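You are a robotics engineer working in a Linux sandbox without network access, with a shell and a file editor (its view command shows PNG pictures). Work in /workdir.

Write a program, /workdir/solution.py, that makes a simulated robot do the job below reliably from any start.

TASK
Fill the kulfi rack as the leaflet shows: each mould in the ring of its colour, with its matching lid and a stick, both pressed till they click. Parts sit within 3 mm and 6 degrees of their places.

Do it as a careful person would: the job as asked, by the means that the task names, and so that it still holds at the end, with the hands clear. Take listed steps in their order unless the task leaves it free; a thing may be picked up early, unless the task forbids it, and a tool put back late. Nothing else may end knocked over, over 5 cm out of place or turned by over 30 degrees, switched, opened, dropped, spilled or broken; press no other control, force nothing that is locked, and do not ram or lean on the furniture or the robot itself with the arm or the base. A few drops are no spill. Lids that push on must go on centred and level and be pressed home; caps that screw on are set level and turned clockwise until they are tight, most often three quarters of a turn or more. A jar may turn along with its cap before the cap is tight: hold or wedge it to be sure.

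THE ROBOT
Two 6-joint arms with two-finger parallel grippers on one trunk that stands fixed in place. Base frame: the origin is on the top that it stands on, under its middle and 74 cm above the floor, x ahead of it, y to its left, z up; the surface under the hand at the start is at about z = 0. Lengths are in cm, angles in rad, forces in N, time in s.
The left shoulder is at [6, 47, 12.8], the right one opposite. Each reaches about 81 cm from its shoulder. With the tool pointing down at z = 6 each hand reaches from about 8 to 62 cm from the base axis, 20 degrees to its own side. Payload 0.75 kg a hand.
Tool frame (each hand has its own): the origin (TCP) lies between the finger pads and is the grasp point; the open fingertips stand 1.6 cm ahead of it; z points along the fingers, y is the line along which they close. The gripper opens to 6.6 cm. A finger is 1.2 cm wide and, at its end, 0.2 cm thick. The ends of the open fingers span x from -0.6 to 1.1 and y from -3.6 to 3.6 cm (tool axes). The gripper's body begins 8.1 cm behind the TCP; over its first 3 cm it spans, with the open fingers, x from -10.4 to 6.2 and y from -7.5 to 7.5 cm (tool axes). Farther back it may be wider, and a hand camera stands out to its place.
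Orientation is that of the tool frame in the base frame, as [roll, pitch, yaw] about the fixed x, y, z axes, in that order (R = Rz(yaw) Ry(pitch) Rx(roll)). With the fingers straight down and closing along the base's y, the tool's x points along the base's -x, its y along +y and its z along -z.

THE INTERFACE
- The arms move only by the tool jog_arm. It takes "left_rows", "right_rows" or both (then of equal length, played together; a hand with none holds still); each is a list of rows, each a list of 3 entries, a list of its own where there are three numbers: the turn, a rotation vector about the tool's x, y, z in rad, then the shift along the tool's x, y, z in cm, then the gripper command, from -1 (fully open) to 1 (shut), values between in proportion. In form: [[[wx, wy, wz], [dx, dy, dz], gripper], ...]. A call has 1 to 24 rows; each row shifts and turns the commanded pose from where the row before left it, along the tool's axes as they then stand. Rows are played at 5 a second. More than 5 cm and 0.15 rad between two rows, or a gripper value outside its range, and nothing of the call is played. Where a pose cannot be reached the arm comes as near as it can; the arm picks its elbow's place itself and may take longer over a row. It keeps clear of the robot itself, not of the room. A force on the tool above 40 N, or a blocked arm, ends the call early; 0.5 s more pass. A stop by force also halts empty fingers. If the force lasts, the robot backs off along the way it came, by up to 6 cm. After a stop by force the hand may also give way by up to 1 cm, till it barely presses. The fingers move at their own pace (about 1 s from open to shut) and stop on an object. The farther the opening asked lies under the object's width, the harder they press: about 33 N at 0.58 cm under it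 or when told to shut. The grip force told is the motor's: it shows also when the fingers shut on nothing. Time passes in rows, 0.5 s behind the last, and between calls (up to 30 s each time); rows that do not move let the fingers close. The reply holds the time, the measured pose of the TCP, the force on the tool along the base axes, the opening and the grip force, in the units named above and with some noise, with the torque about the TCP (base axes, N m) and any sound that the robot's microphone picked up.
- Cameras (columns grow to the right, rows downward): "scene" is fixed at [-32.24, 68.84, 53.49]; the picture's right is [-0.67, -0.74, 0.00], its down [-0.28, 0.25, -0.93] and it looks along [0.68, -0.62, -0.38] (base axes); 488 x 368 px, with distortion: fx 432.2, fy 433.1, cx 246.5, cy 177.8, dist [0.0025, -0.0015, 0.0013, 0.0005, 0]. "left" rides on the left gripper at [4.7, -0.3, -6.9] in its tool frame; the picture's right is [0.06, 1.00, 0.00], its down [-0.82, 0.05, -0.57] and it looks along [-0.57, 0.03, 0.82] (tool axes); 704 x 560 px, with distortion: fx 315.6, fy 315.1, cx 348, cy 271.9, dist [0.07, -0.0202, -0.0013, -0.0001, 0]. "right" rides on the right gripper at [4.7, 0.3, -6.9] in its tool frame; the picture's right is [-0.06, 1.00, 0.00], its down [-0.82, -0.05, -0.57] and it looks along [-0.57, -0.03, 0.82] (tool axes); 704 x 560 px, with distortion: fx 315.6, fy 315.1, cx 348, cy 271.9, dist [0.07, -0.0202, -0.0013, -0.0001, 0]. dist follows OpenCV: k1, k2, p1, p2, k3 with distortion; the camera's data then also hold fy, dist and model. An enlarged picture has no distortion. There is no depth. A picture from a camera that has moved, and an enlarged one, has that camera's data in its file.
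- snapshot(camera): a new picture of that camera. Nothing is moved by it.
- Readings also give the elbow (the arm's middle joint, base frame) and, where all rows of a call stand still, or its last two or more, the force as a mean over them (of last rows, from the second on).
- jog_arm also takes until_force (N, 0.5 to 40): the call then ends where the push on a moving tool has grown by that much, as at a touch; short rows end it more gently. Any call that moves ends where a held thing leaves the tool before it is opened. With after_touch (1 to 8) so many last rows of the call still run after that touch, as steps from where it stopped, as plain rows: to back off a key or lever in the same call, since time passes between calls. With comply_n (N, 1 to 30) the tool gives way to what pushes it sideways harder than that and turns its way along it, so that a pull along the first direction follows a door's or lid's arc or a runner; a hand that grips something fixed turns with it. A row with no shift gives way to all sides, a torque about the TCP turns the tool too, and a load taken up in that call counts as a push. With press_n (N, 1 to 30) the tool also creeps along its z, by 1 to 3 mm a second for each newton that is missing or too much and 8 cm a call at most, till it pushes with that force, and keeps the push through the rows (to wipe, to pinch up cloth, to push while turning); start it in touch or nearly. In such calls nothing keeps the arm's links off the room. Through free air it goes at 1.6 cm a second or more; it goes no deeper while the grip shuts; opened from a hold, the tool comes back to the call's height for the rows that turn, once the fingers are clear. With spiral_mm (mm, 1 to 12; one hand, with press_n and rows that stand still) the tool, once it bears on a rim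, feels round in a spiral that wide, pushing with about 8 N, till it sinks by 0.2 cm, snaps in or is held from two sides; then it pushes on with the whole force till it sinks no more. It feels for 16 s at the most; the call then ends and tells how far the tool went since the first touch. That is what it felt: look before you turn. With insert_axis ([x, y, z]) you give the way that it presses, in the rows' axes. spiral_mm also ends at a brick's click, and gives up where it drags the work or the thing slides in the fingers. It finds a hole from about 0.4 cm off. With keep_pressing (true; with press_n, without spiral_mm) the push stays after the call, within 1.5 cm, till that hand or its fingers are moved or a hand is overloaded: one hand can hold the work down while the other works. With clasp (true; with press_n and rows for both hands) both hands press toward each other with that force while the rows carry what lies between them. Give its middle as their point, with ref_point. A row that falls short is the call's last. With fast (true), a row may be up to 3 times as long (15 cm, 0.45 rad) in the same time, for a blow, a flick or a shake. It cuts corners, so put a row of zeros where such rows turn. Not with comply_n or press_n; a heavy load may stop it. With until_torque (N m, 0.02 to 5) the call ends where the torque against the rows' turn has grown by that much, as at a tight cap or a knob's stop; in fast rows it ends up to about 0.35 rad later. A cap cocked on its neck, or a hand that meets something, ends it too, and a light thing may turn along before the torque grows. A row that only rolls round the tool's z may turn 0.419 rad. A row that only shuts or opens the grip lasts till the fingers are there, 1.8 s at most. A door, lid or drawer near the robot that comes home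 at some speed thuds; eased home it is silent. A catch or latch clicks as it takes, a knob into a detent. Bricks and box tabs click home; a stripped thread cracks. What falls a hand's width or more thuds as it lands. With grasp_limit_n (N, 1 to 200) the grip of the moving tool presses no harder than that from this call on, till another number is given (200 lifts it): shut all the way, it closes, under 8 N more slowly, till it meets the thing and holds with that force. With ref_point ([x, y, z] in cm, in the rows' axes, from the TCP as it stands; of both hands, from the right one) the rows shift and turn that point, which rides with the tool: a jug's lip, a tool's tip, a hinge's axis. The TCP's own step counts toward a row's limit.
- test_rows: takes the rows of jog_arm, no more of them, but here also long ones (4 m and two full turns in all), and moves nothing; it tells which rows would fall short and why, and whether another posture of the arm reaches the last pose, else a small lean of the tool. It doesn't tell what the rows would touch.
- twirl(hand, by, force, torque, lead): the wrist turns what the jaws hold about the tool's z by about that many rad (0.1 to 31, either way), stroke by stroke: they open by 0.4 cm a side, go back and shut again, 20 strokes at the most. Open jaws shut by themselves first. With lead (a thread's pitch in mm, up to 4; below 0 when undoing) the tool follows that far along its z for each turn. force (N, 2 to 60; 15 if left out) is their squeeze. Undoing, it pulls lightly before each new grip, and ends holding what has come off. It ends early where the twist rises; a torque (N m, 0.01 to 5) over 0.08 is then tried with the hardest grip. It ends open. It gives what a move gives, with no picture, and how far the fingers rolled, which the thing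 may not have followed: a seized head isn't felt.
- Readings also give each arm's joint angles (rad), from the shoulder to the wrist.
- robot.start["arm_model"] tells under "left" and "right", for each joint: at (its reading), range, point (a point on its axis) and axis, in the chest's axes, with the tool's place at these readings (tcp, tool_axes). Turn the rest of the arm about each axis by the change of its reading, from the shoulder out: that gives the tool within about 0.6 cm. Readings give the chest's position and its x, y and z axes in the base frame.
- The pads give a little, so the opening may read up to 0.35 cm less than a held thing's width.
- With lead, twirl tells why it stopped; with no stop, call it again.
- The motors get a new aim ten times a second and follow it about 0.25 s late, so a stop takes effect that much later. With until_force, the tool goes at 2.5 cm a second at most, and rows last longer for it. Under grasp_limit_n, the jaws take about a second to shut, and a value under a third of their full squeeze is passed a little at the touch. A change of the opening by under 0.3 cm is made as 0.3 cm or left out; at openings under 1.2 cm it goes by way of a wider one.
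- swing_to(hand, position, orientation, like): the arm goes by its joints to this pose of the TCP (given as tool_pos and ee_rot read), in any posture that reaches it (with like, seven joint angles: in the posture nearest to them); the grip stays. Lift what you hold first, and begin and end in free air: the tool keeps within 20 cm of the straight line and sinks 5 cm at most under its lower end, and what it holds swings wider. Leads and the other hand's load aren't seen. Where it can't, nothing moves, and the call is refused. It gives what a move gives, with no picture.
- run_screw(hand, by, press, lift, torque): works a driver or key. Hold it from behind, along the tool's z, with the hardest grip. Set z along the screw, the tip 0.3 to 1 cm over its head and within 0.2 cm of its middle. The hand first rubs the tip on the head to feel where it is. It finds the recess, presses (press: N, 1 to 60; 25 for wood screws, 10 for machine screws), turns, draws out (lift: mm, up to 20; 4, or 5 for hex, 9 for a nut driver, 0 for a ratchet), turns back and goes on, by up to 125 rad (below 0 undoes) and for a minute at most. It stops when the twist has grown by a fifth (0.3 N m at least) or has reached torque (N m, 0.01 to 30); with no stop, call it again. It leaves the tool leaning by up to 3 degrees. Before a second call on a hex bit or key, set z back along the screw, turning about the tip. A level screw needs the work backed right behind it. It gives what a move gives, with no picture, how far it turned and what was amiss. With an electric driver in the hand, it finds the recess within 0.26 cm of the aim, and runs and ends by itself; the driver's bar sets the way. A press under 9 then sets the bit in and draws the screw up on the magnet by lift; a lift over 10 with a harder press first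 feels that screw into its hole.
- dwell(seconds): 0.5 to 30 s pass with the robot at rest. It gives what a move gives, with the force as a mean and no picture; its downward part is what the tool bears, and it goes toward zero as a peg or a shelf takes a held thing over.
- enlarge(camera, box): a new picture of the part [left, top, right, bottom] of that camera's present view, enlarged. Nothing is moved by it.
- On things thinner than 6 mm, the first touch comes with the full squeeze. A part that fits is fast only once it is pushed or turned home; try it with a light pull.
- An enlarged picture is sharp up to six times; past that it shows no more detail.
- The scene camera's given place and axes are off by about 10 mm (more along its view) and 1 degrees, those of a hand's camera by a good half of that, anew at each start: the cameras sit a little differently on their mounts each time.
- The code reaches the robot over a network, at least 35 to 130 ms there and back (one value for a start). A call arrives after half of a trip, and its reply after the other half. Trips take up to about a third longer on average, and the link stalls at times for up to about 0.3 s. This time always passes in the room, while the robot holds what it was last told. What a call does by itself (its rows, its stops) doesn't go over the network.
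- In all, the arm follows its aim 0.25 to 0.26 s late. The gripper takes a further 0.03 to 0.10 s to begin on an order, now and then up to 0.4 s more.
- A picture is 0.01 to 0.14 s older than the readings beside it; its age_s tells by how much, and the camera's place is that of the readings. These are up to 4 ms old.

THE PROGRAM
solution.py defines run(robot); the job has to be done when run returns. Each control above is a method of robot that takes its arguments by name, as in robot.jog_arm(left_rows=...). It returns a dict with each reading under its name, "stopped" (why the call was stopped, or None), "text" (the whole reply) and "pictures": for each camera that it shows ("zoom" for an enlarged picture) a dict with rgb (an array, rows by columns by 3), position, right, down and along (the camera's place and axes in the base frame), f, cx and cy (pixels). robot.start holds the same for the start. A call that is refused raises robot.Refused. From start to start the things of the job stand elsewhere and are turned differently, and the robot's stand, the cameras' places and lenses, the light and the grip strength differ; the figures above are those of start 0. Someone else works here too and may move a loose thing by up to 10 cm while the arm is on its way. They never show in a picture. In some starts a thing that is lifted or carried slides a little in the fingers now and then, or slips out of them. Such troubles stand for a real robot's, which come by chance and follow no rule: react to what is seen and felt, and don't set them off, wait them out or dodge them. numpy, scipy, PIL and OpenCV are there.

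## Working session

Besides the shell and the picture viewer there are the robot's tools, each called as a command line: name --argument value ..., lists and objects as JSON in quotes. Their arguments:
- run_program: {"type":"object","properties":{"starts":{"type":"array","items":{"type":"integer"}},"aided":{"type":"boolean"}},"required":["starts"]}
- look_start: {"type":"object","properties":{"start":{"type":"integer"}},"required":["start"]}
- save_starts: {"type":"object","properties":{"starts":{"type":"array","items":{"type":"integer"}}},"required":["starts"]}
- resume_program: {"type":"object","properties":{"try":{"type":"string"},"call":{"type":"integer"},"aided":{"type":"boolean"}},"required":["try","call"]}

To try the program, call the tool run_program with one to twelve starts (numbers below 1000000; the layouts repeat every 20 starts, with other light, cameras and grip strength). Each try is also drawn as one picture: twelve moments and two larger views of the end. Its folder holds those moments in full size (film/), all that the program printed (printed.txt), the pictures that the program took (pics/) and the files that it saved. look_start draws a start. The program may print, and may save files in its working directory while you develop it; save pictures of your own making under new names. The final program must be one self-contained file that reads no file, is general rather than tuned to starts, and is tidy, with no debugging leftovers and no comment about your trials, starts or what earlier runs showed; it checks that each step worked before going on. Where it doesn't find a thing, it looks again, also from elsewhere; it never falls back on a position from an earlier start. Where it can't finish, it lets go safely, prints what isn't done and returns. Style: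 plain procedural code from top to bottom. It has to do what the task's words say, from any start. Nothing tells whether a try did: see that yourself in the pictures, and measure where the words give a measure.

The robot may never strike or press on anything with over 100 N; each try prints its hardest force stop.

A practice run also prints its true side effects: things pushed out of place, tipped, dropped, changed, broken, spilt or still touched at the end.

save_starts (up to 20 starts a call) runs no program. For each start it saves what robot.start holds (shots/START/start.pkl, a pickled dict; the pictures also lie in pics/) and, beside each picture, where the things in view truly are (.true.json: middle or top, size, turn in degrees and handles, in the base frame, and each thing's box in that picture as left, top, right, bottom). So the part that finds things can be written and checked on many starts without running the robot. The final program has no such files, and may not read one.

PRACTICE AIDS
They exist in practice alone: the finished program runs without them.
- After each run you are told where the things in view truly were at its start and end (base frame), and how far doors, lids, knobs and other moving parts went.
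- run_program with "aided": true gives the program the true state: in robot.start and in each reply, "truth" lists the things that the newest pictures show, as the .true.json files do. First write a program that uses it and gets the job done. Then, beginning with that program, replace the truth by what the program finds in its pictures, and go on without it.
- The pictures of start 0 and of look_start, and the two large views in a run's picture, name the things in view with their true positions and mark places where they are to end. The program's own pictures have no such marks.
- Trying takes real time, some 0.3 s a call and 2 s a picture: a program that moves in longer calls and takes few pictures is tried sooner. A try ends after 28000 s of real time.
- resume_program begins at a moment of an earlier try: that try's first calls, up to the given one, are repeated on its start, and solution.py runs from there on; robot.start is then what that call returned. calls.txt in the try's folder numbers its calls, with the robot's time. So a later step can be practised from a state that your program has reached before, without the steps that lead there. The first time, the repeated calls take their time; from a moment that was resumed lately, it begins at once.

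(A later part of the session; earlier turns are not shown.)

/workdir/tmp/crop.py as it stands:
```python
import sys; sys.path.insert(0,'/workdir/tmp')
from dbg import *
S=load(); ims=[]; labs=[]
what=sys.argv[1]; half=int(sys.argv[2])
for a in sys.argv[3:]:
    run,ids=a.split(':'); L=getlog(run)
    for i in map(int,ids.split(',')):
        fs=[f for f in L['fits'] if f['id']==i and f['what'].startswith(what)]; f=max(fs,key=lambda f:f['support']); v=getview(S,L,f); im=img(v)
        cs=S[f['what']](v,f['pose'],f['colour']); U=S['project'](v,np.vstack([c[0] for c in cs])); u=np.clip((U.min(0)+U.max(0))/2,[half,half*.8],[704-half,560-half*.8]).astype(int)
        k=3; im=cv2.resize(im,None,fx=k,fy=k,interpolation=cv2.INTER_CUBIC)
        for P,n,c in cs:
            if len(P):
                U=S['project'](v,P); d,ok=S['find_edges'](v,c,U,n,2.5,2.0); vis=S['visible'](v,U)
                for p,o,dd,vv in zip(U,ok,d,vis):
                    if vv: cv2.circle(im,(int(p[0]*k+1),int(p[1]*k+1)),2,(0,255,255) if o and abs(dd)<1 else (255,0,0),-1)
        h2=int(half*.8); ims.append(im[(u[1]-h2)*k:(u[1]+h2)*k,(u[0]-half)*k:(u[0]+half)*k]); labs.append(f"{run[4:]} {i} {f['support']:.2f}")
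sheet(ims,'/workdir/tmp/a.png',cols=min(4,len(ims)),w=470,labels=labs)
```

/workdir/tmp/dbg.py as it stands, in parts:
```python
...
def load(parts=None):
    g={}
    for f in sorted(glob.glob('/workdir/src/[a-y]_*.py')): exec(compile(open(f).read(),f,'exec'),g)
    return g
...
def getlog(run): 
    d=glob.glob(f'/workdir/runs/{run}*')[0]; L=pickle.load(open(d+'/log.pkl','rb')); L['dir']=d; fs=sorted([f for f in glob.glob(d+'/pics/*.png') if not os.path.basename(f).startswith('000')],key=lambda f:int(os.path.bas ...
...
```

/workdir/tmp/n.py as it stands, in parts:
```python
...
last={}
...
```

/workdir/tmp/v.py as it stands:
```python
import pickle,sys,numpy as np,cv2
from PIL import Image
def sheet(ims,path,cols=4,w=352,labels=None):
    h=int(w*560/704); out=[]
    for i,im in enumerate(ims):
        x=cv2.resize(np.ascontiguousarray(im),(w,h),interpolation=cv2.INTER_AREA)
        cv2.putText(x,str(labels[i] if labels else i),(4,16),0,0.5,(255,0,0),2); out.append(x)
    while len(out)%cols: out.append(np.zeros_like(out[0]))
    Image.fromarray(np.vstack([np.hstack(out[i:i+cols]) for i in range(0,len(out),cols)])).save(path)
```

```bash
cd /workdir; python3 tmp/n.py 019_start105 625 650 stick all | grep -v "step_to', 'settle'\]$" | cut -c1-260 | head -40; python3 - <<'E'
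import sys; sys.path.insert(0,'/workdir/tmp')
from dbg import *
L=getlog('019_start105'); n,(l,r),sc=pickle.loads(L['marks']['surveyed']); print(sc['stick'])
# moved things
for d in sorted(glob.glob('/workdir/runs/01[89]*')):
    L=getlog(os.path.basename(d)); last={}
    for n,name,k,r,w in L['calls']:
        T=r.get('truth') or []; T=T['things'] if isinstance(T,dict) else T
        for t in T:
            c=np.array(t['centre']); p=last.get(t['name'])
            if p is not None and np.linalg.norm(c-p[1])>0.8 and abs(c[2]-p[1][2])<0.3 and c[2]<5.5: print(os.path.basename(d),t['name'],p[0],n,p[1],c)
            last[t['name']]=(n,c)
E
```

```text
625 r 1 [32.61  7.73 17.86] [ 6. 12.  1.] 1.12   ['step_to', 'put_in'] lower stick yellow 3.7 [ 0.02 -0.07 -0.14]
626 r 3 [32.57  7.75 16.95] [-0. -2.  2.] 1.12   ['step_to', 'put_in'] lower stick yellow 2.8 [-0.01 -0.07 -0.15]
627 r 2 [32.46  7.75 15.7 ] [2. 2. 3.] 1.12   ['step_to', 'put_in'] lower stick yellow 1.8 [-0.15 -0.1  -0.41]
628 r 1 [32.46  7.74 14.8 ] [1. 1. 3.] 1.12   ['step_to', 'put_in'] lower stick yellow 0.9 [-0.15 -0.13 -0.41]
629 r 1 [32.57  7.84 14.68] [0. 2. 3.] 1.12   ['step_to', 'put_in'] lower stick yellow 0.4 [-0.03 -0.   -0.03]
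630 snap ['peek', 'put_in'] 
      T [('kus', [31.7, 15.1, 11.4], 0), ('kus', [40.4, 5.1, 11.4], 0), ('kus', [33.0, 7.4, 11.9], 2)]
631 r 2 [32.64  7.84 14.55] [-1.  1.  2.] 3.01   ['set_fingers', 'put_in']
632 r 5 [31.57  5.6  18.72] [ 4.  8. -0.] 3.01   ['step_to', 'withdraw']
633 snap ['peek', 'put_in'] 
      T [('kus', [39.0, 12.5, 11.4], 0), ('kus', [31.7, 15.1, 11.4], 0), ('kus', [40.4, 5.1, 11.4], 0), ('kus', [33.2, 7.7, 11.4], 0)]
634 r 9 [ 45.28 -24.13  20.55] [ 0.  0. -4.] 3.62   ['travel', 'go_to']
635 r 4 [ 44.07 -24.69  11.91] [2. 1. 2.] 3.62   ['step_to', 'take']
636 snap ['take', 'put_in'] stick_[ 45.1  -24.19   4.94][-0.  0.]:0.03 stick_[ 43.32 -22.75   5.69][-1.  0.]:0.19
      T [('kus', [38.4, -25.4, 4.9], 0)]
637 r 3 [ 43.97 -24.77  18.63] [ 1. -2. -4.] 3.62   ['travel', 'rise']
638 r 1 [ 45.08 -24.17  21.39] [-6. -3. -3.] 3.62   ['travel', 'go_to']
639 r 5 [ 44.41 -24.79  11.51] [ 1. -0.  3.] 3.62   ['step_to', 'take']
640 snap ['take', 'put_in'] stick_[ 44.93 -24.18   4.85][-0.  0.]:0.06 stick_[ 43.33 -22.71   5.62][-0.  0.]:0.21
      T [('kus', [38.4, -25.4, 4.9], 0)]
641 r 3 [ 44.31 -24.81  18.67] [ 0.  1. -4.] 3.62   ['travel', 'rise']
642 r 7 [ 24.19 -41.79  24.3 ] [3. 1. 3.] 3.62   ['travel', 'go_to']
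643 l 11 [33.58  2.58 22.12] [-6. 10. -5.] 3.42   ['travel', 'go_to']
644 snap ['press_stick', 'do_stick_presses'] filled[36.08  7.73  5.57][-1.  1.]:0.49 covere[34.11 -0.3   9.71][-0.  1.]:0.81
      T [('kus', [39.0, 12.5, 11.4], 0), ('kus', [40.4, 5.1, 11.4], 0), ('kus', [38.4, -25.4, 4.9], 0), ('kus', [33.2, 7.7, 11.4], 0)]
647 snap ['press_stick', 'do_stick_presses'] stick_[34.14 -0.22 11.2 ][1. 0.]:0.35 stick_[34.17 -0.24 11.1 ][-4. -0.]:0.37
      T [('kus', [40.4, 5.1, 11.4], 0), ('kus', [38.4, -25.4, 4.9], 0)]
650 snap ['press_stick', 'do_stick_presses'] stick_[34.09 -0.18 11.21][-1. -1.]:0.26 stick_[34.11 -0.19 11.12][ 1. -4.]:0.30
      T [('kus', [40.4, 5.1, 11.4], 0), ('kus', [38.4, -25.4, 4.9], 0)]
{0: array([ 25.42, -24.02,   5.  ]), 1: array([ 30.36, -24.05,   5.  ]), 2: array([ 35.37, -24.08,   5.  ]), 3: array([ 40.41, -24.13,   5.  ]), 4: array([ 45.18, -24.14,   5.  ])}
018_start0 kulfi stick 1 1 [ 21.  -34.    4.9] [ 25.8 -33.3   4.9]
018_start0 kulfi stick 1 1 [ 25.8 -33.3   4.9] [ 30.5 -32.7   4.9]
018_start0 kulfi stick 1 1 [ 30.5 -32.7   4.9] [ 35.3 -32.1   4.9]
018_start0 kulfi stick 1 1 [ 35.3 -32.1   4.9] [ 40.1 -31.5   4.9]
018_start0 kulfi stick 1 2 [ 40.1 -31.5   4.9] [ 21.  -34.    4.9]
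018_start0 kulfi stick 2 2 [ 21.  -34.    4.9] [ 25.8 -33.3   4.9]
018_start0 kulfi stick 2 2 [ 25.8 -33.3   4.9] [ 30.5 -32.7   4.9]
018_start0 kulfi stick 2 2 [ 30.5 -32.7   4.9] [ 35.3 -32.1   4.9]
018_start0 kulfi stick 2 2 [ 35.3 -32.1   4.9] [ 40.1 -31.5   4.9]
018_start0 kulfi stick 2 3 [ 40.1 -31.5   4.9] [ 21.  -34.    4.9]
018_start0 kulfi stick 3 3 [ 21.  -34.    4.9] [ 25.8 -33.3   4.9]
018_start0 kulfi stick 3 3 [ 25.8 -33.3   4.9] [ 30.5 -32.7   4.9]
018_start0 kulfi stick 3 3 [ 30.5 -32.7   4.9] [ 35.3 -32.1   4.9]
018_start0 kulfi stick 3 3 [ 35.3 -32.1   4.9] [ 40.1 -31.5   4.9]
018_start0 kulfi stick 3 4 [ 40.1 -31.5   4.9] [ 21.  -34.    4.9]
018_start0 kulfi stick 4 4 [ 21.  -34.    4.9] [ 25.8 -33.3   4.9]
018_start0 kulfi stick 4 4 [ 25.8 -33.3   4.9] [ 30.5 -32.7   4.9]
018_start0 kulfi stick 4 4 [ 30.5 -32.7   4.9] [ 35.3 -32.1   4.9]
018_start0 kulfi stick 4 4 [ 35.3 -32.1   4.9] [ 40.1 -31.5   4.9]
018_start0 kulfi stick 4 5 [ 40.1 -31.5   4.9] [ 21.  -34.    4.9]
018_start0 kulfi stick 5 5 [ 21.  -34.    4.9] [ 25.8 -33.3   4.9]
018_start0 kulfi stick 5 5 [ 25.8 -33.3   4.9] [ 30.5 -32.7   4.9]
018_start0 kulfi stick 5 5 [ 30.5 -32.7   4.9] [ 35.3 -32.1   4.9]
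018_start0 kulfi stick 5 5 [ 35.3 -32.1   4.9] [ 40.1 -31.5   4.9]
018_start0 kulfi stick 5 6 [ 40.1 -31.5   4.9] [ 21.  -34.    4.9]
018_start0 kulfi stick 6 6 [ 21.  -34.    4.9] [ 25.8 -33.3   4.9]
018_start0 kulfi stick 6 6 [ 25.8 -33.3   4.9] [ 30.5 -32.7   4.9]
018_start0 kulfi stick 6 6 [ 30.5 -32.7   4.9] [ 35.3 -32.1   4.9]
018_start0 kulfi stick 6 6 [ 35.3 -32.1   4.9] [ 40.1 -31.5   4.9]
018_start0 kulfi stick 6 7 [ 40.1 -31.5   4.9] [ 21.  -34.    4.9]
018_start0 kulfi stick 7 7 [ 21.  -34.    4.9] [ 25.8 -33.3   4.9]
018_start0 kulfi stick 7 7 [ 25.8 -33.3   4.9] [ 30.5 -32.7   4.9]
018_start0 kulfi stick 7 7 [ 30.5 -32.7   4.9] [ 35.3 -32.1   4.9]
018_start0 kulfi stick 7 7 [ 35.3 -32.1   4.9] [ 40.1 -31.5   4.9]
018_start0 kulfi stick 7 8 [ 40.1 -31.5   4.9] [ 21.  -34.    4.9]
018_start0 kulfi stick 8 8 [ 21.  -34.    4.9] [ 25.8 -33.3   4.9]
018_start0 kulfi stick 8 8 [ 25.8 -33.3   4.9] [ 30.5 -32.7   4.9]
018_start0 kulfi stick 8 8 [ 30.5 -32.7   4.9] [ 35.3 -32.1   4.9]
018_start0 kulfi stick 8 8 [ 35.3 -32.1   4.9] [ 40.1 -31.5   4.9]
018_start0 kulfi stick 8 9 [ 40.1 -31.5   4.9] [ 21.  -34.    4.9]
018_start0 kulfi stick 9 9 [ 21.  -34.    4.9] [ 25.8 -33.3   4.9]
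018_start0 kulfi stick 9 9 [ 25.8 -33.3   4.9] [ 30.5 -32.7   4.9]
018_start0 kulfi stick 9 9 [ 30.5 -32.7   4.9] [ 35.3 -32.1   4.9]
018_start0 kulfi stick 9 9 [ 35.3 -32.1   4.9] [ 40.1 -31.5   4.9]
018_start0 kulfi stick 9 10 [ 40.1 -31.5   4.9] [ 21.  -34.    4.9]
018_start0 kulfi stick 10 10 [ 21.  -34.    4.9] [ 25.8 -33.3   4.9]
018_start0 kulfi stick 10 10 [ 25.8 -33.3   4.9] [ 30.5 -32.7   4.9]
018_start0 kulfi stick 10 10 [ 30.5 -32.7   4.9] [ 35.3 -32.1   4.9]
018_start0 kulfi stick 10 10 [ 35.3 -32.1   4.9] [ 40.1 -31.5   4.9]
018_start0 kulfi stick 10 11 [ 40.1 -31.5   4.9] [ 21.  -34.    4.9]
018_start0 kulfi stick 11 11 [ 21.  -34.    4.9] [ 25.8 -33.3   4.9]
018_start0 kulfi stick 11 11 [ 25.8 -33.3   4.9] [ 30.5 -32.7   4.9]
018_start0 kulfi stick 11 11 [ 30.5 -32.7   4.9] [ 35.3 -32.1   4.9]
018_start0 kulfi stick 11 11 [ 35.3 -32.1   4.9] [ 40.1 -31.5   4.9]
018_start0 kulfi stick 11 12 [ 40.1 -31.5   4.9] [ 21.  -34.    4.9]
018_start0 kulfi stick 12 12 [ 21.  -34.    4.9] [ 25.8 -33.3   4.9]
018_start0 kulfi stick 12 12 [ 25.8 -33.3   4.9] [ 30.5 -32.7   4.9]
018_start0 kulfi stick 12 12 [ 30.5 -32.7   4.9] [ 35.3 -32.1   4.9]
018_start0 kulfi stick 12 12 [ 35.3 -32.1   4.9] [ 40.1 -31.5   4.9]
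018_start0 kulfi stick 12 13 [ 40.1 -31.5   4.9] [ 21.  -34.    4.9]
018_start0 kulfi stick 13 13 [ 21.  -34.    4.9] [ 25.8 -33.3   4.9]
018_start0 kulfi stick 13 13 [ 25.8 -33.3   4.9] [ 30.5 -32.7   4.9]
018_start0 kulfi stick 13 13 [ 30.5 -32.7   4.9] [ 35.3 -32.1   4.9]
018_start0 kulfi stick 13 13 [ 35.3 -32.1   4.9] [ 40.1 -31.5   4.9]
018_start0 kulfi stick 13 14 [ 40.1 -31.5   4.9] [ 21.  -34.    4.9]
018_start0 kulfi stick 14 14 [ 21.  -34.    4.9] [ 25.8 -33.3   4.9]
018_start0 kulfi stick 14 14 [ 25.8 -33.3   4.9] [ 30.5 -32.7   4.9]
018_start0 kulfi stick 14 14 [ 30.5 -32.7   4.9] [ 35.3 -32.1   4.9]
018_start0 kulfi stick 14 14 [ 35.3 -32.1   4.9] [ 40.1 -31.5   4.9]
018_start0 kulfi stick 14 15 [ 40.1 -31.5   4.9] [ 21.  -34.    4.9]
018_start0 kulfi stick 15 15 [ 21.  -34.    4.9] [ 25.8 -33.3   4.9]
018_start0 kulfi stick 15 15 [ 25.8 -33.3   4.9] [ 30.5 -32.7   4.9]
018_start0 kulfi stick 15 15 [ 30.5 -32.7   4.9] [ 35.3 -32.1   4.9]
018_start0 kulfi stick 15 15 [ 35.3 -32.1   4.9] [ 40.1 -31.5   4.9]
018_start0 kulfi stick 15 16 [ 40.1 -31.5   4.9] [ 21.  -34.    4.9]
018_start0 kulfi stick 16 16 [ 21.  -34.    4.9] [ 25.8 -33.3   4.9]
018_start0 kulfi stick 16 16 [ 25.8 -33.3   4.9] [ 30.5 -32.7   4.9]
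018_start0 kulfi stick 16 16 [ 30.5 -32.7   4.9] [ 35.3 -32.1   4.9]
018_start0 kulfi stick 16 16 [ 35.3 -32.1   4.9] [ 40.1 -31.5   4.9]
018_start0 kulfi stick 16 17 [ 40.1 -31.5   4.9] [ 21.  -34.    4.9]
018_start0 kulfi stick 17 17 [ 21.  -34.    4.9] [ 25.8 -33.3   4.9]
018_start0 kulfi stick 17 17 [ 25.8 -33.3   4.9] [ 30.5 -32.7   4.9]
018_start0 kulfi stick 17 17 [ 30.5 -32.7   4.9] [ 35.3 -32.1   4.9]
018_start0 kulfi stick 17 17 [ 35.3 -32.1   4.9] [ 40.1 -31.5   4.9]
018_start0 kulfi stick 17 18 [ 40.1 -31.5   4.9] [ 21.  -34.    4.9]
018_start0 kulfi stick 18 18 [ 21.  -34.    4.9] [ 25.8 -33.3   4.9]
018_start0 kulfi stick 18 18 [ 25.8 -33.3   4.9] [ 30.5 -32.7   4.9]
018_start0 kulfi stick 18 18 [ 30.5 -32.7   4.9] [ 35.3 -32.1   4.9]
018_start0 kulfi stick 18 18 [ 35.3 -32.1   4.9] [ 40.1 -31.5   4.9]
018_start0 kulfi stick 18 19 [ 40.1 -31.5   4.9] [ 21.  -34.    4.9]
018_start0 kulfi stick 19 19 [ 21.  -34.    4.9] [ 25.8 -33.3   4.9]
018_start0 kulfi stick 19 19 [ 25.8 -33.3   4.9] [ 30.5 -32.7   4.9]
018_start0 kulfi stick 19 19 [ 30.5 -32.7   4.9] [ 35.3 -32.1   4.9]
018_start0 kulfi stick 19 19 [ 35.3 -32.1   4.9] [ 40.1 -31.5   4.9]
018_start0 kulfi stick 19 20 [ 40.1 -31.5   4.9] [ 21.  -34.    4.9]
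018_start0 kulfi stick 20 20 [ 21.  -34.    4.9] [ 25.8 -33.3   4.9]
018_start0 kulfi stick 20 20 [ 25.8 -33.3   4.9] [ 30.5 -32.7   4.9]
018_start0 kulfi stick 20 20 [ 30.5 -32.7   4.9] [ 35.3 -32.1   4.9]
018_start0 kulfi stick 20 20 [ 35.3 -32.1   4.9] [ 40.1 -31.5   4.9]
018_start0 kulfi stick 20 21 [ 40.1 -31.5   4.9] [ 21.  -34.    4.9]
018_start0 kulfi stick 21 21 [ 21.  -34.    4.9] [ 25.8 -33.3   4.9]
018_start0 kulfi stick 21 21 [ 25.8 -33.3   4.9] [ 30.5 -32.7   4.9]
018_start0 kulfi stick 21 21 [ 30.5 -32.7   4.9] [ 35.3 -32.1   4.9]
018_start0 kulfi stick 21 21 [ 35.3 -32.1   4.9] [ 40.1 -31.5   4.9]
018_start0 kulfi stick 21 22 [ 40.1 -31.5   4.9] [ 21.  -34.    4.9]
018_start0 kulfi stick 22 22 [ 21.  -34.    4.9] [ 25.8 -33.3   4.9]
018_start0 kulfi stick 22 22 [ 25.8 -33.3   4.9] [ 30.5 -32.7   4.9]
018_start0 kulfi stick 22 22 [ 30.5 -32.7   4.9] [ 35.3 -32.1   4.9]
018_start0 kulfi stick 22 22 [ 35.3 -32.1   4.9] [ 40.1 -31.5   4.9]
018_start0 kulfi stick 22 23 [ 40.1 -31.5   4.9] [ 21.  -34.    4.9]
018_start0 kulfi stick 23 23 [ 21.  -34.    4.9] [ 25.8 -33.3   4.9]
018_start0 kulfi stick 23 23 [ 25.8 -33.3   4.9] [ 30.5 -32.7   4.9]
018_start0 kulfi stick 23 23 [ 30.5 -32.7   4.9] [ 35.3 -32.1   4.9]
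018_start0 kulfi stick 23 23 [ 35.3 -32.1   4.9] [ 40.1 -31.5   4.9]
018_start0 kulfi stick 23 24 [ 40.1 -31.5   4.9] [ 21.  -34.    4.9]
018_start0 kulfi stick 24 24 [ 21.  -34.    4.9] [ 25.8 -33.3   4.9]
018_start0 kulfi stick 24 24 [ 25.8 -33.3   4.9] [ 30.5 -32.7   4.9]
018_start0 kulfi stick 24 24 [ 30.5 -32.7   4.9] [ 35.3 -32.1   4.9]
018_start0 kulfi stick 24 24 [ 35.3 -32.1   4.9] [ 40.1 -31.5   4.9]
018_start0 kulfi stick 24 25 [ 40.1 -31.5   4.9] [ 21.  -34.    4.9]
018_start0 kulfi stick 25 25 [ 21.  -34.    4.9] [ 25.8 -33.3   4.9]
018_start0 kulfi stick 25 25 [ 25.8 -33.3   4.9] [ 30.5 -32.7   4.9]
018_start0 kulfi stick 25 25 [ 30.5 -32.7   4.9] [ 35.3 -32.1   4.9]
018_start0 kulfi stick 25 25 [ 35.3 -32.1   4.9] [ 40.1 -31.5   4.9]
018_start0 kulfi stick 25 26 [ 40.1 -31.5   4.9] [ 21.  -34.    4.9]
018_start0 kulfi stick 26 26 [ 21.  -34.    4.9] [ 25.8 -33.3   4.9]
018_start0 kulfi stick 26 26 [ 25.8 -33.3   4.9] [ 30.5 -32.7   4.9]
018_start0 kulfi stick 26 26 [ 30.5 -32.7   4.9] [ 35.3 -32.1   4.9]
018_start0 kulfi stick 26 26 [ 35.3 -32.1   4.9] [ 40.1 -31.5   4.9]
018_start0 kulfi stick 26 27 [ 40.1 -31.5   4.9] [ 21.  -34.    4.9]
018_start0 kulfi stick 27 27 [ 21.  -34.    4.9] [ 25.8 -33.3   4.9]
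018_start0 kulfi stick 27 27 [ 25.8 -33.3   4.9] [ 30.5 -32.7   4.9]
018_start0 kulfi stick 27 27 [ 30.5 -32.7   4.9] [ 35.3 -32.1   4.9]
018_start0 kulfi stick 27 27 [ 35.3 -32.1   4.9] [ 40.1 -31.5   4.9]
018_start0 kulfi stick 27 28 [ 40.1 -31.5   4.9] [ 21.  -34.    4.9]
018_start0 kulfi stick 28 28 [ 21.  -34.    4.9] [ 25.8 -33.3   4.9]
018_start0 kulfi stick 28 28 [ 25.8 -33.3   4.9] [ 30.5 -32.7   4.9]
018_start0 kulfi stick 28 28 [ 30.5 -32.7   4.9] [ 35.3 -32.1   4.9]
018_start0 kulfi stick 28 28 [ 35.3 -32.1   4.9] [ 40.1 -31.5   4.9]
018_start0 kulfi stick 28 29 [ 40.1 -31.5   4.9] [ 21.  -34.    4.9]
018_start0 kulfi stick 29 29 [ 21.  -34.    4.9] [ 25.8 -33.3   4.9]
018_start0 kulfi stick 29 29 [ 25.8 -33.3   4.9] [ 30.5 -32.7   4.9]
018_start0 kulfi stick 29 29 [ 30.5 -32.7   4.9] [ 35.3 -32.1   4.9]
018_start0 kulfi stick 29 29 [ 35.3 -32.1   4.9] [ 40.1 -31.5   4.9]
018_start0 kulfi stick 29 30 [ 40.1 -31.5   4.9] [ 21.  -34.    4.9]
018_start0 kulfi stick 30 30 [ 21.  -34.    4.9] [ 25.8 -33.3   4.9]
018_start0 kulfi stick 30 30 [ 25.8 -33.3   4.9] [ 30.5 -32.7   4.9]
018_start0 kulfi stick 30 30 [ 30.5 -32.7   4.9] [ 35.3 -32.1   4.9]
018_start0 kulfi stick 30 30 [ 35.3 -32.1   4.9] [ 40.1 -31.5   4.9]
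018_start0 kulfi stick 30 31 [ 40.1 -31.5   4.9] [ 21.  -34.    4.9]
018_start0 kulfi stick 31 31 [ 21.  -34.    4.9] [ 25.8 -33.3   4.9]
018_start0 kulfi stick 31 31 [ 25.8 -33.3   4.9] [ 30.5 -32.7   4.9]
018_start0 kulfi stick 31 31 [ 30.5 -32.7   4.9] [ 35.3 -32.1   4.9]
018_start0 kulfi stick 31 31 [ 35.3 -32.1   4.9] [ 40.1 -31.5   4.9]
018_start0 kulfi stick 31 32 [ 40.1 -31.5   4.9] [ 21.  -34.    4.9]
018_start0 kulfi stick 32 32 [ 21.  -34.    4.9] [ 25.8 -33.3   4.9]
018_start0 kulfi stick 32 32 [ 25.8 -33.3   4.9] [ 30.5 -32.7   4.9]
018_start0 kulfi stick 32 32 [ 30.5 -32.7   4.9] [ 35.3 -32.1   4.9]
018_start0 kulfi stick 32 32 [ 35.3 -32.1   4.9] [ 40.1 -31.5   4.9]
018_start0 kulfi stick 32 33 [ 40.1 -31.5   4.9] [ 21.  -34.    4.9]
018_start0 kulfi stick 33 33 [ 21.  -34.    4.9] [ 25.8 -33.3   4.9]
018_start0 kulfi stick 33 33 [ 25.8 -33.3   4.9] [ 30.5 -32.7   4.9]
018_start0 kulfi stick 33 33 [ 30.5 -32.7   4.9] [ 35.3 -32.1   4.9]
018_start0 kulfi stick 33 33 [ 35.3 -32.1   4.9] [ 40.1 -31.5   4.9]
018_start0 kulfi stick 33 34 [ 40.1 -31.5   4.9] [ 21.  -34.    4.9]
018_start0 kulfi stick 34 34 [ 21.  -34.    4.9] [ 25.8 -33.3   4.9]
018_start0 kulfi stick 34 34 [ 25.8 -33.3   4.9] [ 30.5 -32.7   4.9]
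018_start0 kulfi stick 34 34 [ 30.5 -32.7   4.9] [ 35.3 -32.1   4.9]
018_start0 kulfi stick 34 34 [ 35.3 -32.1   4.9] [ 40.1 -31.5   4.9]
018_start0 kulfi stick 34 35 [ 40.1 -31.5   4.9] [ 21.  -34.    4.9]
018_start0 kulfi stick 35 35 [ 21.  -34.    4.9] [ 25.8 -33.3   4.9]
018_start0 kulfi stick 35 35 [ 25.8 -33.3   4.9] [ 30.5 -32.7   4.9]
018_start0 kulfi stick 35 35 [ 30.5 -32.7   4.9] [ 35.3 -32.1   4.9]
018_start0 kulfi stick 35 35 [ 35.3 -32.1   4.9] [ 40.1 -31.5   4.9]
018_start0 kulfi stick 35 36 [ 40.1 -31.5   4.9] [ 21.  -34.    4.9]
018_start0 kulfi stick 36 36 [ 21.  -34.    4.9] [ 25.8 -33.3   4.9]
018_start0 kulfi stick 36 36 [ 25.8 -33.3   4.9] [ 30.5 -32.7   4.9]
018_start0 kulfi stick 36 36 [ 30.5 -32.7   4.9] [ 35.3 -32.1   4.9]
018_start0 kulfi stick 36 36 [ 35.3 -32.1   4.9] [ 40.1 -31.5   4.9]
018_start0 kulfi stick 36 37 [ 40.1 -31.5   4.9] [ 21.  -34.    4.9]
< truncated lines 211-41508 >
...19 kulfi stick 553 553 [ 29.  -25.6   4.9] [ 33.8 -25.8   4.9]
019_start119 kulfi stick 553 553 [ 33.8 -25.8   4.9] [ 38.6 -25.9   4.9]
019_start119 kulfi stick 554 554 [ 24.2 -25.5   4.9] [ 29.  -25.6   4.9]
019_start119 kulfi stick 554 554 [ 29.  -25.6   4.9] [ 33.8 -25.8   4.9]
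019_start119 kulfi stick 554 554 [ 33.8 -25.8   4.9] [ 38.6 -25.9   4.9]
019_start119 kulfi stick 555 555 [ 24.2 -25.5   4.9] [ 29.  -25.6   4.9]
019_start119 kulfi stick 555 555 [ 29.  -25.6   4.9] [ 33.8 -25.8   4.9]
019_start119 kulfi stick 555 555 [ 33.8 -25.8   4.9] [ 38.6 -25.9   4.9]
019_start119 kulfi stick 556 556 [ 24.2 -25.5   4.9] [ 29.  -25.6   4.9]
019_start119 kulfi stick 556 556 [ 29.  -25.6   4.9] [ 33.8 -25.8   4.9]
019_start119 kulfi stick 556 556 [ 33.8 -25.8   4.9] [ 38.6 -25.9   4.9]
019_start119 kulfi stick 557 557 [ 24.2 -25.5   4.9] [ 29.  -25.6   4.9]
019_start119 kulfi stick 557 557 [ 29.  -25.6   4.9] [ 33.8 -25.8   4.9]
019_start119 kulfi stick 557 557 [ 33.8 -25.8   4.9] [ 38.6 -25.9   4.9]
019_start119 kulfi stick 558 558 [ 24.2 -25.5   4.9] [ 29.  -25.6   4.9]
019_start119 kulfi stick 558 558 [ 29.  -25.6   4.9] [ 33.8 -25.8   4.9]
019_start119 kulfi stick 558 558 [ 33.8 -25.8   4.9] [ 38.6 -25.9   4.9]
019_start119 kulfi stick 559 559 [ 24.2 -25.5   4.9] [ 29.  -25.6   4.9]
019_start119 kulfi stick 559 559 [ 29.  -25.6   4.9] [ 33.8 -25.8   4.9]
019_start119 kulfi stick 559 559 [ 33.8 -25.8   4.9] [ 38.6 -25.9   4.9]
019_start119 kulfi stick 560 560 [ 24.2 -25.5   4.9] [ 29.  -25.6   4.9]
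019_start119 kulfi stick 560 560 [ 29.  -25.6   4.9] [ 33.8 -25.8   4.9]
019_start119 kulfi stick 560 560 [ 33.8 -25.8   4.9] [ 38.6 -25.9   4.9]
019_start119 kulfi stick 561 561 [ 24.2 -25.5   4.9] [ 29.  -25.6   4.9]
019_start119 kulfi stick 561 561 [ 29.  -25.6   4.9] [ 33.8 -25.8   4.9]
019_start119 kulfi stick 561 561 [ 33.8 -25.8   4.9] [ 38.6 -25.9   4.9]
019_start119 kulfi stick 562 562 [ 24.2 -25.5   4.9] [ 29.  -25.6   4.9]
019_start119 kulfi stick 562 562 [ 29.  -25.6   4.9] [ 33.8 -25.8   4.9]
019_start119 kulfi stick 562 562 [ 33.8 -25.8   4.9] [ 38.6 -25.9   4.9]
019_start119 kulfi stick 563 563 [ 24.2 -25.5   4.9] [ 29.  -25.6   4.9]
019_start119 kulfi stick 563 563 [ 29.  -25.6   4.9] [ 33.8 -25.8   4.9]
019_start119 kulfi stick 563 563 [ 33.8 -25.8   4.9] [ 38.6 -25.9   4.9]
019_start119 kulfi stick 564 564 [ 24.2 -25.5   4.9] [ 29.  -25.6   4.9]
019_start119 kulfi stick 564 564 [ 29.  -25.6   4.9] [ 33.8 -25.8   4.9]
019_start119 kulfi stick 564 564 [ 33.8 -25.8   4.9] [ 38.6 -25.9   4.9]
019_start119 kulfi stick 565 565 [ 24.2 -25.5   4.9] [ 29.  -25.6   4.9]
019_start119 kulfi stick 565 565 [ 29.  -25.6   4.9] [ 33.8 -25.8   4.9]
019_start119 kulfi stick 565 565 [ 33.8 -25.8   4.9] [ 38.6 -25.9   4.9]
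019_start119 kulfi stick 566 566 [ 24.2 -25.5   4.9] [ 29.  -25.6   4.9]
019_start119 kulfi stick 566 566 [ 29.  -25.6   4.9] [ 33.8 -25.8   4.9]
019_start119 kulfi stick 566 566 [ 33.8 -25.8   4.9] [ 38.6 -25.9   4.9]
019_start119 kulfi stick 567 567 [ 24.2 -25.5   4.9] [ 29.  -25.6   4.9]
019_start119 kulfi stick 567 567 [ 29.  -25.6   4.9] [ 33.8 -25.8   4.9]
019_start119 kulfi stick 567 567 [ 33.8 -25.8   4.9] [ 38.6 -25.9   4.9]
019_start119 kulfi stick 568 568 [ 24.2 -25.5   4.9] [ 29.  -25.6   4.9]
019_start119 kulfi stick 568 568 [ 29.  -25.6   4.9] [ 33.8 -25.8   4.9]
019_start119 kulfi stick 568 568 [ 33.8 -25.8   4.9] [ 38.6 -25.9   4.9]
019_start119 kulfi stick 569 569 [ 24.2 -25.5   4.9] [ 29.  -25.6   4.9]
019_start119 kulfi stick 569 569 [ 29.  -25.6   4.9] [ 33.8 -25.8   4.9]
019_start119 kulfi stick 569 569 [ 33.8 -25.8   4.9] [ 38.6 -25.9   4.9]
019_start119 kulfi stick 570 570 [ 24.2 -25.5   4.9] [ 29.  -25.6   4.9]
019_start119 kulfi stick 570 570 [ 29.  -25.6   4.9] [ 33.8 -25.8   4.9]
019_start119 kulfi stick 570 570 [ 33.8 -25.8   4.9] [ 38.6 -25.9   4.9]
019_start119 kulfi stick 571 571 [ 24.2 -25.5   4.9] [ 29.  -25.6   4.9]
019_start119 kulfi stick 571 571 [ 29.  -25.6   4.9] [ 33.8 -25.8   4.9]
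019_start119 kulfi stick 571 571 [ 33.8 -25.8   4.9] [ 38.6 -25.9   4.9]
019_start119 kulfi stick 572 572 [ 24.2 -25.5   4.9] [ 29.  -25.6   4.9]
019_start119 kulfi stick 572 572 [ 29.  -25.6   4.9] [ 33.8 -25.8   4.9]
019_start119 kulfi stick 572 572 [ 33.8 -25.8   4.9] [ 38.6 -25.9   4.9]
019_start119 kulfi stick 573 573 [ 24.2 -25.5   4.9] [ 29.  -25.6   4.9]
019_start119 kulfi stick 573 573 [ 29.  -25.6   4.9] [ 33.8 -25.8   4.9]
019_start119 kulfi stick 573 573 [ 33.8 -25.8   4.9] [ 38.6 -25.9   4.9]
019_start119 kulfi stick 574 574 [ 24.2 -25.5   4.9] [ 29.  -25.6   4.9]
019_start119 kulfi stick 574 574 [ 29.  -25.6   4.9] [ 33.8 -25.8   4.9]
019_start119 kulfi stick 574 574 [ 33.8 -25.8   4.9] [ 38.6 -25.9   4.9]
019_start119 kulfi stick 575 575 [ 24.2 -25.5   4.9] [ 29.  -25.6   4.9]
019_start119 kulfi stick 575 575 [ 29.  -25.6   4.9] [ 33.8 -25.8   4.9]
019_start119 kulfi stick 575 575 [ 33.8 -25.8   4.9] [ 38.6 -25.9   4.9]
019_start119 kulfi stick 576 576 [ 24.2 -25.5   4.9] [ 29.  -25.6   4.9]
019_start119 kulfi stick 576 576 [ 29.  -25.6   4.9] [ 33.8 -25.8   4.9]
019_start119 kulfi stick 576 576 [ 33.8 -25.8   4.9] [ 38.6 -25.9   4.9]
019_start119 kulfi stick 577 577 [ 24.2 -25.5   4.9] [ 29.  -25.6   4.9]
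019_start119 kulfi stick 577 577 [ 29.  -25.6   4.9] [ 33.8 -25.8   4.9]
019_start119 kulfi stick 577 577 [ 33.8 -25.8   4.9] [ 38.6 -25.9   4.9]
019_start119 kulfi stick 578 578 [ 24.2 -25.5   4.9] [ 29.  -25.6   4.9]
019_start119 kulfi stick 578 578 [ 29.  -25.6   4.9] [ 33.8 -25.8   4.9]
019_start119 kulfi stick 578 578 [ 33.8 -25.8   4.9] [ 38.6 -25.9   4.9]
019_start119 kulfi stick 579 579 [ 24.2 -25.5   4.9] [ 29.  -25.6   4.9]
019_start119 kulfi stick 579 579 [ 29.  -25.6   4.9] [ 33.8 -25.8   4.9]
019_start119 kulfi stick 579 579 [ 33.8 -25.8   4.9] [ 38.6 -25.9   4.9]
019_start119 kulfi stick 580 580 [ 24.2 -25.5   4.9] [ 29.  -25.6   4.9]
019_start119 kulfi stick 580 580 [ 29.  -25.6   4.9] [ 33.8 -25.8   4.9]
019_start119 kulfi stick 580 580 [ 33.8 -25.8   4.9] [ 38.6 -25.9   4.9]
019_start119 kulfi stick 581 581 [ 24.2 -25.5   4.9] [ 29.  -25.6   4.9]
019_start119 kulfi stick 581 581 [ 29.  -25.6   4.9] [ 33.8 -25.8   4.9]
019_start119 kulfi stick 581 581 [ 33.8 -25.8   4.9] [ 38.6 -25.9   4.9]
019_start119 kulfi stick 582 582 [ 24.2 -25.5   4.9] [ 29.  -25.6   4.9]
019_start119 kulfi stick 582 582 [ 29.  -25.6   4.9] [ 33.8 -25.8   4.9]
019_start119 kulfi stick 582 582 [ 33.8 -25.8   4.9] [ 38.6 -25.9   4.9]
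019_start119 kulfi stick 583 583 [ 24.2 -25.5   4.9] [ 29.  -25.6   4.9]
019_start119 kulfi stick 583 583 [ 29.  -25.6   4.9] [ 33.8 -25.8   4.9]
019_start119 kulfi stick 583 583 [ 33.8 -25.8   4.9] [ 38.6 -25.9   4.9]
019_start119 kulfi stick 584 584 [ 24.1 -25.4   4.9] [ 29.  -25.6   4.9]
019_start119 kulfi stick 584 584 [ 29.  -25.6   4.9] [ 33.7 -25.7   4.9]
019_start119 kulfi stick 584 584 [ 33.7 -25.7   4.9] [ 38.5 -25.8   4.9]
019_start119 kulfi stick 585 585 [ 29.  -25.6   4.9] [ 33.8 -25.7   4.9]
019_start119 kulfi stick 585 585 [ 33.8 -25.7   4.9] [ 38.6 -25.8   4.9]
019_start119 kulfi stick 586 586 [ 29.  -25.6   4.9] [ 33.8 -25.7   4.9]
019_start119 kulfi stick 586 586 [ 33.8 -25.7   4.9] [ 38.6 -25.8   4.9]
019_start119 kulfi stick 587 587 [ 29.  -25.6   4.9] [ 33.8 -25.7   4.9]
019_start119 kulfi stick 587 587 [ 33.8 -25.7   4.9] [ 38.6 -25.8   4.9]
019_start119 kulfi stick 588 588 [ 29.  -25.6   4.9] [ 33.8 -25.7   4.9]
019_start119 kulfi stick 588 588 [ 33.8 -25.7   4.9] [ 38.6 -25.8   4.9]
019_start119 kulfi stick 589 589 [ 29.  -25.6   4.9] [ 33.8 -25.7   4.9]
019_start119 kulfi stick 589 589 [ 33.8 -25.7   4.9] [ 38.6 -25.8   4.9]
019_start119 kulfi stick 590 590 [ 29.  -25.6   4.9] [ 33.8 -25.7   4.9]
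019_start119 kulfi stick 590 590 [ 33.8 -25.7   4.9] [ 38.6 -25.8   4.9]
019_start119 kulfi stick 591 591 [ 29.  -25.6   4.9] [ 33.8 -25.7   4.9]
019_start119 kulfi stick 591 591 [ 33.8 -25.7   4.9] [ 38.6 -25.8   4.9]
019_start119 kulfi stick 592 592 [ 29.  -25.6   4.9] [ 33.8 -25.7   4.9]
019_start119 kulfi stick 592 592 [ 33.8 -25.7   4.9] [ 38.6 -25.8   4.9]
019_start119 kulfi stick 593 593 [ 29.  -25.6   4.9] [ 33.8 -25.7   4.9]
019_start119 kulfi stick 593 593 [ 33.8 -25.7   4.9] [ 38.6 -25.8   4.9]
019_start119 kulfi stick 594 594 [ 29.  -25.6   4.9] [ 33.8 -25.7   4.9]
019_start119 kulfi stick 594 594 [ 33.8 -25.7   4.9] [ 38.6 -25.8   4.9]
019_start119 kulfi stick 595 595 [ 29.  -25.6   4.9] [ 33.8 -25.7   4.9]
019_start119 kulfi stick 595 595 [ 33.8 -25.7   4.9] [ 38.6 -25.8   4.9]
019_start119 kulfi stick 596 596 [ 29.  -25.6   4.9] [ 33.8 -25.7   4.9]
019_start119 kulfi stick 596 596 [ 33.8 -25.7   4.9] [ 38.6 -25.8   4.9]
019_start119 kulfi stick 597 597 [ 29.  -25.6   4.9] [ 33.8 -25.7   4.9]
019_start119 kulfi stick 597 597 [ 33.8 -25.7   4.9] [ 38.6 -25.8   4.9]
019_start119 kulfi stick 598 598 [ 29.  -25.6   4.9] [ 33.8 -25.7   4.9]
019_start119 kulfi stick 598 598 [ 33.8 -25.7   4.9] [ 38.6 -25.8   4.9]
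019_start119 kulfi stick 599 599 [ 29.  -25.6   4.9] [ 33.8 -25.7   4.9]
019_start119 kulfi stick 599 599 [ 33.8 -25.7   4.9] [ 38.6 -25.8   4.9]
019_start119 kulfi stick 600 600 [ 29.  -25.6   4.9] [ 33.8 -25.7   4.9]
019_start119 kulfi stick 600 600 [ 33.8 -25.7   4.9] [ 38.6 -25.8   4.9]
019_start119 kulfi stick 601 601 [ 29.  -25.6   4.9] [ 33.8 -25.7   4.9]
019_start119 kulfi stick 601 601 [ 33.8 -25.7   4.9] [ 38.6 -25.8   4.9]
019_start119 kulfi stick 602 602 [ 29.  -25.6   4.9] [ 33.8 -25.7   4.9]
019_start119 kulfi stick 602 602 [ 33.8 -25.7   4.9] [ 38.6 -25.8   4.9]
019_start119 kulfi stick 603 603 [ 29.  -25.6   4.9] [ 33.8 -25.7   4.9]
019_start119 kulfi stick 603 603 [ 33.8 -25.7   4.9] [ 38.6 -25.8   4.9]
019_start119 kulfi stick 604 604 [ 29.  -25.6   4.9] [ 33.8 -25.7   4.9]
019_start119 kulfi stick 604 604 [ 33.8 -25.7   4.9] [ 38.6 -25.8   4.9]
019_start119 kulfi stick 605 605 [ 29.  -25.6   4.9] [ 33.8 -25.7   4.9]
019_start119 kulfi stick 605 605 [ 33.8 -25.7   4.9] [ 38.6 -25.8   4.9]
019_start119 kulfi stick 606 606 [ 29.  -25.6   4.9] [ 33.8 -25.7   4.9]
019_start119 kulfi stick 606 606 [ 33.8 -25.7   4.9] [ 38.6 -25.8   4.9]
019_start119 kulfi stick 607 607 [ 29.  -25.6   4.9] [ 33.8 -25.7   4.9]
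019_start119 kulfi stick 607 607 [ 33.8 -25.7   4.9] [ 38.6 -25.8   4.9]
019_start119 kulfi stick 608 608 [ 29.  -25.6   4.9] [ 33.8 -25.7   4.9]
019_start119 kulfi stick 608 608 [ 33.8 -25.7   4.9] [ 38.6 -25.8   4.9]
019_start119 kulfi stick 609 609 [ 29.  -25.6   4.9] [ 33.8 -25.7   4.9]
019_start119 kulfi stick 609 609 [ 33.8 -25.7   4.9] [ 38.6 -25.8   4.9]
019_start119 kulfi stick 610 610 [ 29.  -25.6   4.9] [ 33.8 -25.7   4.9]
019_start119 kulfi stick 610 610 [ 33.8 -25.7   4.9] [ 38.6 -25.8   4.9]
019_start119 kulfi stick 611 611 [ 29.  -25.6   4.9] [ 33.8 -25.7   4.9]
019_start119 kulfi stick 611 611 [ 33.8 -25.7   4.9] [ 38.6 -25.8   4.9]
019_start119 kulfi stick 612 612 [ 29.  -25.6   4.9] [ 33.8 -25.7   4.9]
019_start119 kulfi stick 612 612 [ 33.8 -25.7   4.9] [ 38.6 -25.8   4.9]
019_start119 kulfi stick 613 613 [ 29.  -25.6   4.9] [ 33.8 -25.7   4.9]
019_start119 kulfi stick 613 613 [ 33.8 -25.7   4.9] [ 38.6 -25.8   4.9]
019_start119 kulfi stick 614 614 [ 29.  -25.6   4.9] [ 33.8 -25.7   4.9]
019_start119 kulfi stick 614 614 [ 33.8 -25.7   4.9] [ 38.6 -25.8   4.9]
019_start119 kulfi stick 615 615 [ 29.  -25.6   4.9] [ 33.8 -25.7   4.9]
019_start119 kulfi stick 615 615 [ 33.8 -25.7   4.9] [ 38.6 -25.8   4.9]
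019_start119 kulfi stick 616 616 [ 29.  -25.6   4.9] [ 33.8 -25.7   4.9]
019_start119 kulfi stick 616 616 [ 33.8 -25.7   4.9] [ 38.6 -25.8   4.9]
019_start119 kulfi stick 617 617 [ 29.  -25.6   4.9] [ 33.8 -25.7   4.9]
019_start119 kulfi stick 617 617 [ 33.8 -25.7   4.9] [ 38.6 -25.8   4.9]
019_start119 kulfi stick 618 618 [ 29.  -25.6   4.9] [ 33.8 -25.7   4.9]
019_start119 kulfi stick 618 618 [ 33.8 -25.7   4.9] [ 38.6 -25.8   4.9]
019_start119 kulfi stick 619 619 [ 29.  -25.6   4.9] [ 33.8 -25.7   4.9]
019_start119 kulfi stick 619 619 [ 33.8 -25.7   4.9] [ 38.6 -25.8   4.9]
019_start119 kulfi stick 620 620 [ 29.  -25.6   4.9] [ 33.8 -25.7   4.9]
019_start119 kulfi stick 620 620 [ 33.8 -25.7   4.9] [ 38.6 -25.8   4.9]
019_start119 kulfi stick 621 621 [ 28.9 -25.5   4.9] [ 33.8 -25.7   4.9]
019_start119 kulfi stick 621 621 [ 33.8 -25.7   4.9] [ 38.6 -25.8   4.9]
019_start119 kulfi stick 622 622 [ 33.6 -25.8   4.9] [ 38.4 -26.    4.9]
019_start119 kulfi stick 623 623 [ 33.6 -25.8   4.9] [ 38.4 -26.    4.9]
019_start119 kulfi stick 624 624 [ 33.6 -25.8   4.9] [ 38.4 -26.    4.9]
019_start119 kulfi stick 625 625 [ 33.6 -25.8   4.9] [ 38.4 -26.    4.9]
019_start119 kulfi stick 626 626 [ 33.6 -25.8   4.9] [ 38.4 -26.    4.9]
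019_start119 kulfi stick 627 627 [ 33.6 -25.8   4.9] [ 38.4 -26.    4.9]
019_start119 kulfi stick 628 628 [ 33.6 -25.8   4.9] [ 38.4 -26.    4.9]
019_start119 kulfi stick 629 629 [ 33.6 -25.8   4.9] [ 38.4 -26.    4.9]
019_start119 kulfi stick 630 630 [ 33.6 -25.8   4.9] [ 38.4 -26.    4.9]
019_start119 kulfi stick 631 631 [ 33.6 -25.8   4.9] [ 38.4 -26.    4.9]
019_start119 kulfi stick 632 632 [ 33.6 -25.8   4.9] [ 38.4 -26.    4.9]
019_start119 kulfi stick 633 633 [ 33.6 -25.8   4.9] [ 38.4 -26.    4.9]
019_start119 kulfi stick 634 634 [ 33.6 -25.8   4.9] [ 38.4 -26.    4.9]
019_start119 kulfi stick 635 635 [ 33.6 -25.8   4.9] [ 38.4 -26.    4.9]
019_start119 kulfi stick 636 636 [ 33.6 -25.8   4.9] [ 38.4 -26.    4.9]
019_start119 kulfi stick 637 637 [ 33.6 -25.8   4.9] [ 38.4 -26.    4.9]
019_start119 kulfi stick 638 638 [ 33.6 -25.8   4.9] [ 38.4 -26.    4.9]
019_start119 kulfi stick 639 639 [ 33.6 -25.8   4.9] [ 38.4 -26.    4.9]
019_start119 kulfi stick 640 640 [ 33.6 -25.8   4.9] [ 38.4 -26.    4.9]
019_start119 kulfi stick 641 641 [ 33.6 -25.8   4.9] [ 38.4 -26.    4.9]
019_start119 kulfi stick 642 642 [ 33.6 -25.8   4.9] [ 38.4 -26.    4.9]
019_start119 kulfi stick 643 643 [ 33.6 -25.8   4.9] [ 38.4 -26.    4.9]
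019_start119 kulfi stick 644 644 [ 33.6 -25.8   4.9] [ 38.4 -26.    4.9]
019_start119 kulfi stick 645 645 [ 33.6 -25.8   4.9] [ 38.4 -26.    4.9]
019_start119 kulfi stick 646 646 [ 33.6 -25.8   4.9] [ 38.4 -26.    4.9]
019_start119 kulfi stick 647 647 [ 33.6 -25.8   4.9] [ 38.4 -26.    4.9]
019_start119 kulfi stick 648 648 [ 33.6 -25.8   4.9] [ 38.4 -26.    4.9]
019_start119 kulfi stick 649 649 [ 33.6 -25.8   4.9] [ 38.4 -26.    4.9]
019_start119 kulfi stick 650 650 [ 33.6 -25.8   4.9] [ 38.4 -26.    4.9]
019_start119 kulfi stick 651 651 [ 33.6 -25.8   4.9] [ 38.4 -26.    4.9]
019_start119 kulfi stick 652 652 [ 33.6 -25.8   4.9] [ 38.4 -26.    4.9]
019_start119 kulfi stick 653 653 [ 33.6 -25.8   4.9] [ 38.4 -26.    4.9]
019_start119 kulfi stick 654 654 [ 33.6 -25.8   4.9] [ 38.4 -26.    4.9]
019_start119 kulfi stick 655 655 [ 33.6 -25.8   4.9] [ 38.4 -26.    4.9]
019_start119 kulfi stick 656 656 [ 33.6 -25.8   4.9] [ 38.4 -26.    4.9]
019_start119 kulfi stick 657 657 [ 33.5 -25.7   4.9] [ 38.3 -25.9   4.9]
```

```bash
cd /workdir; cat > tmp/k.py <<'E'
import sys; sys.path.insert(0,'/workdir/tmp')
from dbg import *
S=load()
# estimate vs truth of stick tip relative to lid at last station
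for run in sys.argv[1:]:
    L=getlog(run); R={n:r for n,_,_,r,_ in L['calls']}; out=[]
    for x in L['notes']:
        if x[1]=='station' and x[2]=='stick' and x[4]==2:
            i=max(k for k in L['views'] if k<=x[0]); fs=[f for f in L['fits'] if f['id']==i]
            st=max([f for f in fs if f['what'].startswith('whole')],key=lambda f:f['support']); li=[f for f in fs if f['what'].startswith('cover')][-1]; rk=[f for f in fs if f['what'].startswith('filled')][-1]
            T=R[i]['truth']; T=T['things'] if isinstance(T,dict) else T
            ts=[t for t in T if 'stick' in t['name'] and t['centre'][2]>14]; tl=[t for t in T if 'lid' in t['name'] and x[3] in t['name']]
            if not ts or not tl: continue
            est=st['pose'][0]-st['pose'][1][:,2]*0.1-li['pose'][0]-li['pose'][1][:,2]*0.8; tr=np.array(ts[0]['centre'])-tl[0]['centre']
            w=st['tool'][0][:2]-[6,-47]; w/=np.linalg.norm(w); e=est-tr
            last=[y for y in L['notes'] if y[1]=='lower' and y[2]=='stick' and y[3]==x[3]][-1]
            out.append(f"{'*' if last[4]>0.5 else ''}{x[3][:2]}{i} e={e[:2]@w*10:.0f},{(w[0]*e[1]-w[1]*e[0])*10:.0f},{e[2]*10:.0f} tilt{np.degrees(S['lean_of'](st['pose'][1])):.0f}/{ts[0]['tilt']} s{st['support']:.2f},{li['support']:.2f},{rk['support']:.2f}")
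    print(run[-3:],' | '.join(out))
E
python3 tmp/k.py 019_start10{3,4,5,6,7} 019_start11{2,3,5} | head -20
```

```text
103 *or502 e=2,-0,-0 tilt2/3 s0.74,0.09,0.06 | *pi536 e=5,-0,-3 tilt3/0 s0.52,0.25,0.13 | bl568 e=1,-0,0 tilt6/1 s0.68,0.62,0.49 | ye608 e=0,-1,1 tilt0/0 s0.67,0.73,0.53 | gr647 e=-1,-1,2 tilt1/1 s0.78,0.75,0.49
104 gr484 e=-0,-0,1 tilt0/0 s0.79,0.75,0.50 | *bl521 e=1,0,0 tilt8/1 s0.59,0.65,0.35 | ye549 e=-0,0,0 tilt1/1 s0.66,0.76,0.58 | or586 e=-0,0,0 tilt0/0 s0.55,0.86,0.47 | pi622 e=0,1,-1 tilt0/1 s0.55,0.81,0.58
105 bl506 e=0,-2,-0 tilt1/1 s0.64,0.69,0.38 | gr545 e=-2,-2,1 tilt2/0 s0.78,0.72,0.42 | or580 e=2,-1,-1 tilt2/1 s0.51,0.76,0.45 | ye621 e=2,-1,-3 tilt1/1 s0.68,0.79,0.53
106 bl483 e=-0,1,0 tilt1/1 s0.83,0.79,0.52 | or521 e=1,-0,-1 tilt1/1 s0.73,0.84,0.41 | gr556 e=1,1,-0 tilt2/2 s0.81,0.72,0.52 | *pi594 e=1,-0,-0 tilt11/1 s0.77,0.72,0.57 | ye628 e=1,-0,-2 tilt0/0 s0.57,0.83,0.53
107 pi497 e=-0,-0,1 tilt1/0 s0.82,0.33,0.33 | or532 e=1,0,-0 tilt0/1 s0.85,0.70,0.51 | ye569 e=2,1,-1 tilt1/0 s0.68,0.82,0.48 | gr609 e=3,0,-4 tilt2/1 s0.69,0.79,0.56 | bl641 e=-0,0,0 tilt2/2 s0.79,0.79,0.46
112 pi485 e=-1,-2,2 tilt2/1 s0.79,0.26,0.10 | ye524 e=2,-2,-0 tilt11/0 s0.63,0.65,0.34 | gr559 e=-1,-1,1 tilt1/0 s0.62,0.53,0.27 | or592 e=-1,-1,1 tilt1/0 s0.70,0.80,0.52 | bl624 e=0,-0,1 tilt1/0 s0.81,0.77,0.45
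113 pi465 e=-0,-1,1 tilt1/1 s0.80,0.71,0.43 | ye499 e=1,0,-2 tilt0/1 s0.77,0.82,0.51 | gr538 e=-2,1,3 tilt0/1 s0.65,0.70,0.37 | or570 e=-1,-1,-0 tilt1/1 s0.62,0.74,0.54 | bl603 e=1,0,-2 tilt0/0 s0.67,0.83,0.54
115 bl470 e=-2,1,1 tilt1/1 s0.79,0.70,0.38 | or503 e=-0,1,-0 tilt0/1 s0.71,0.76,0.40 | gr540 e=2,1,-1 tilt0/0 s0.70,0.67,0.57 | *pi574 e=-0,1,4 tilt11/1 s0.74,0.80,0.61 | *ye610 e=2,1,-1 tilt1/8 s0.68,0.80,0.69
```

```bash
cd /workdir; python3 tmp/crop.py whole 110 019_start104:521 019_start106:594 019_start112:524 019_start115:574,610 019_start103:502,536 019_start107:609 2>&1 | tail -3
```

```text
(no output)
```

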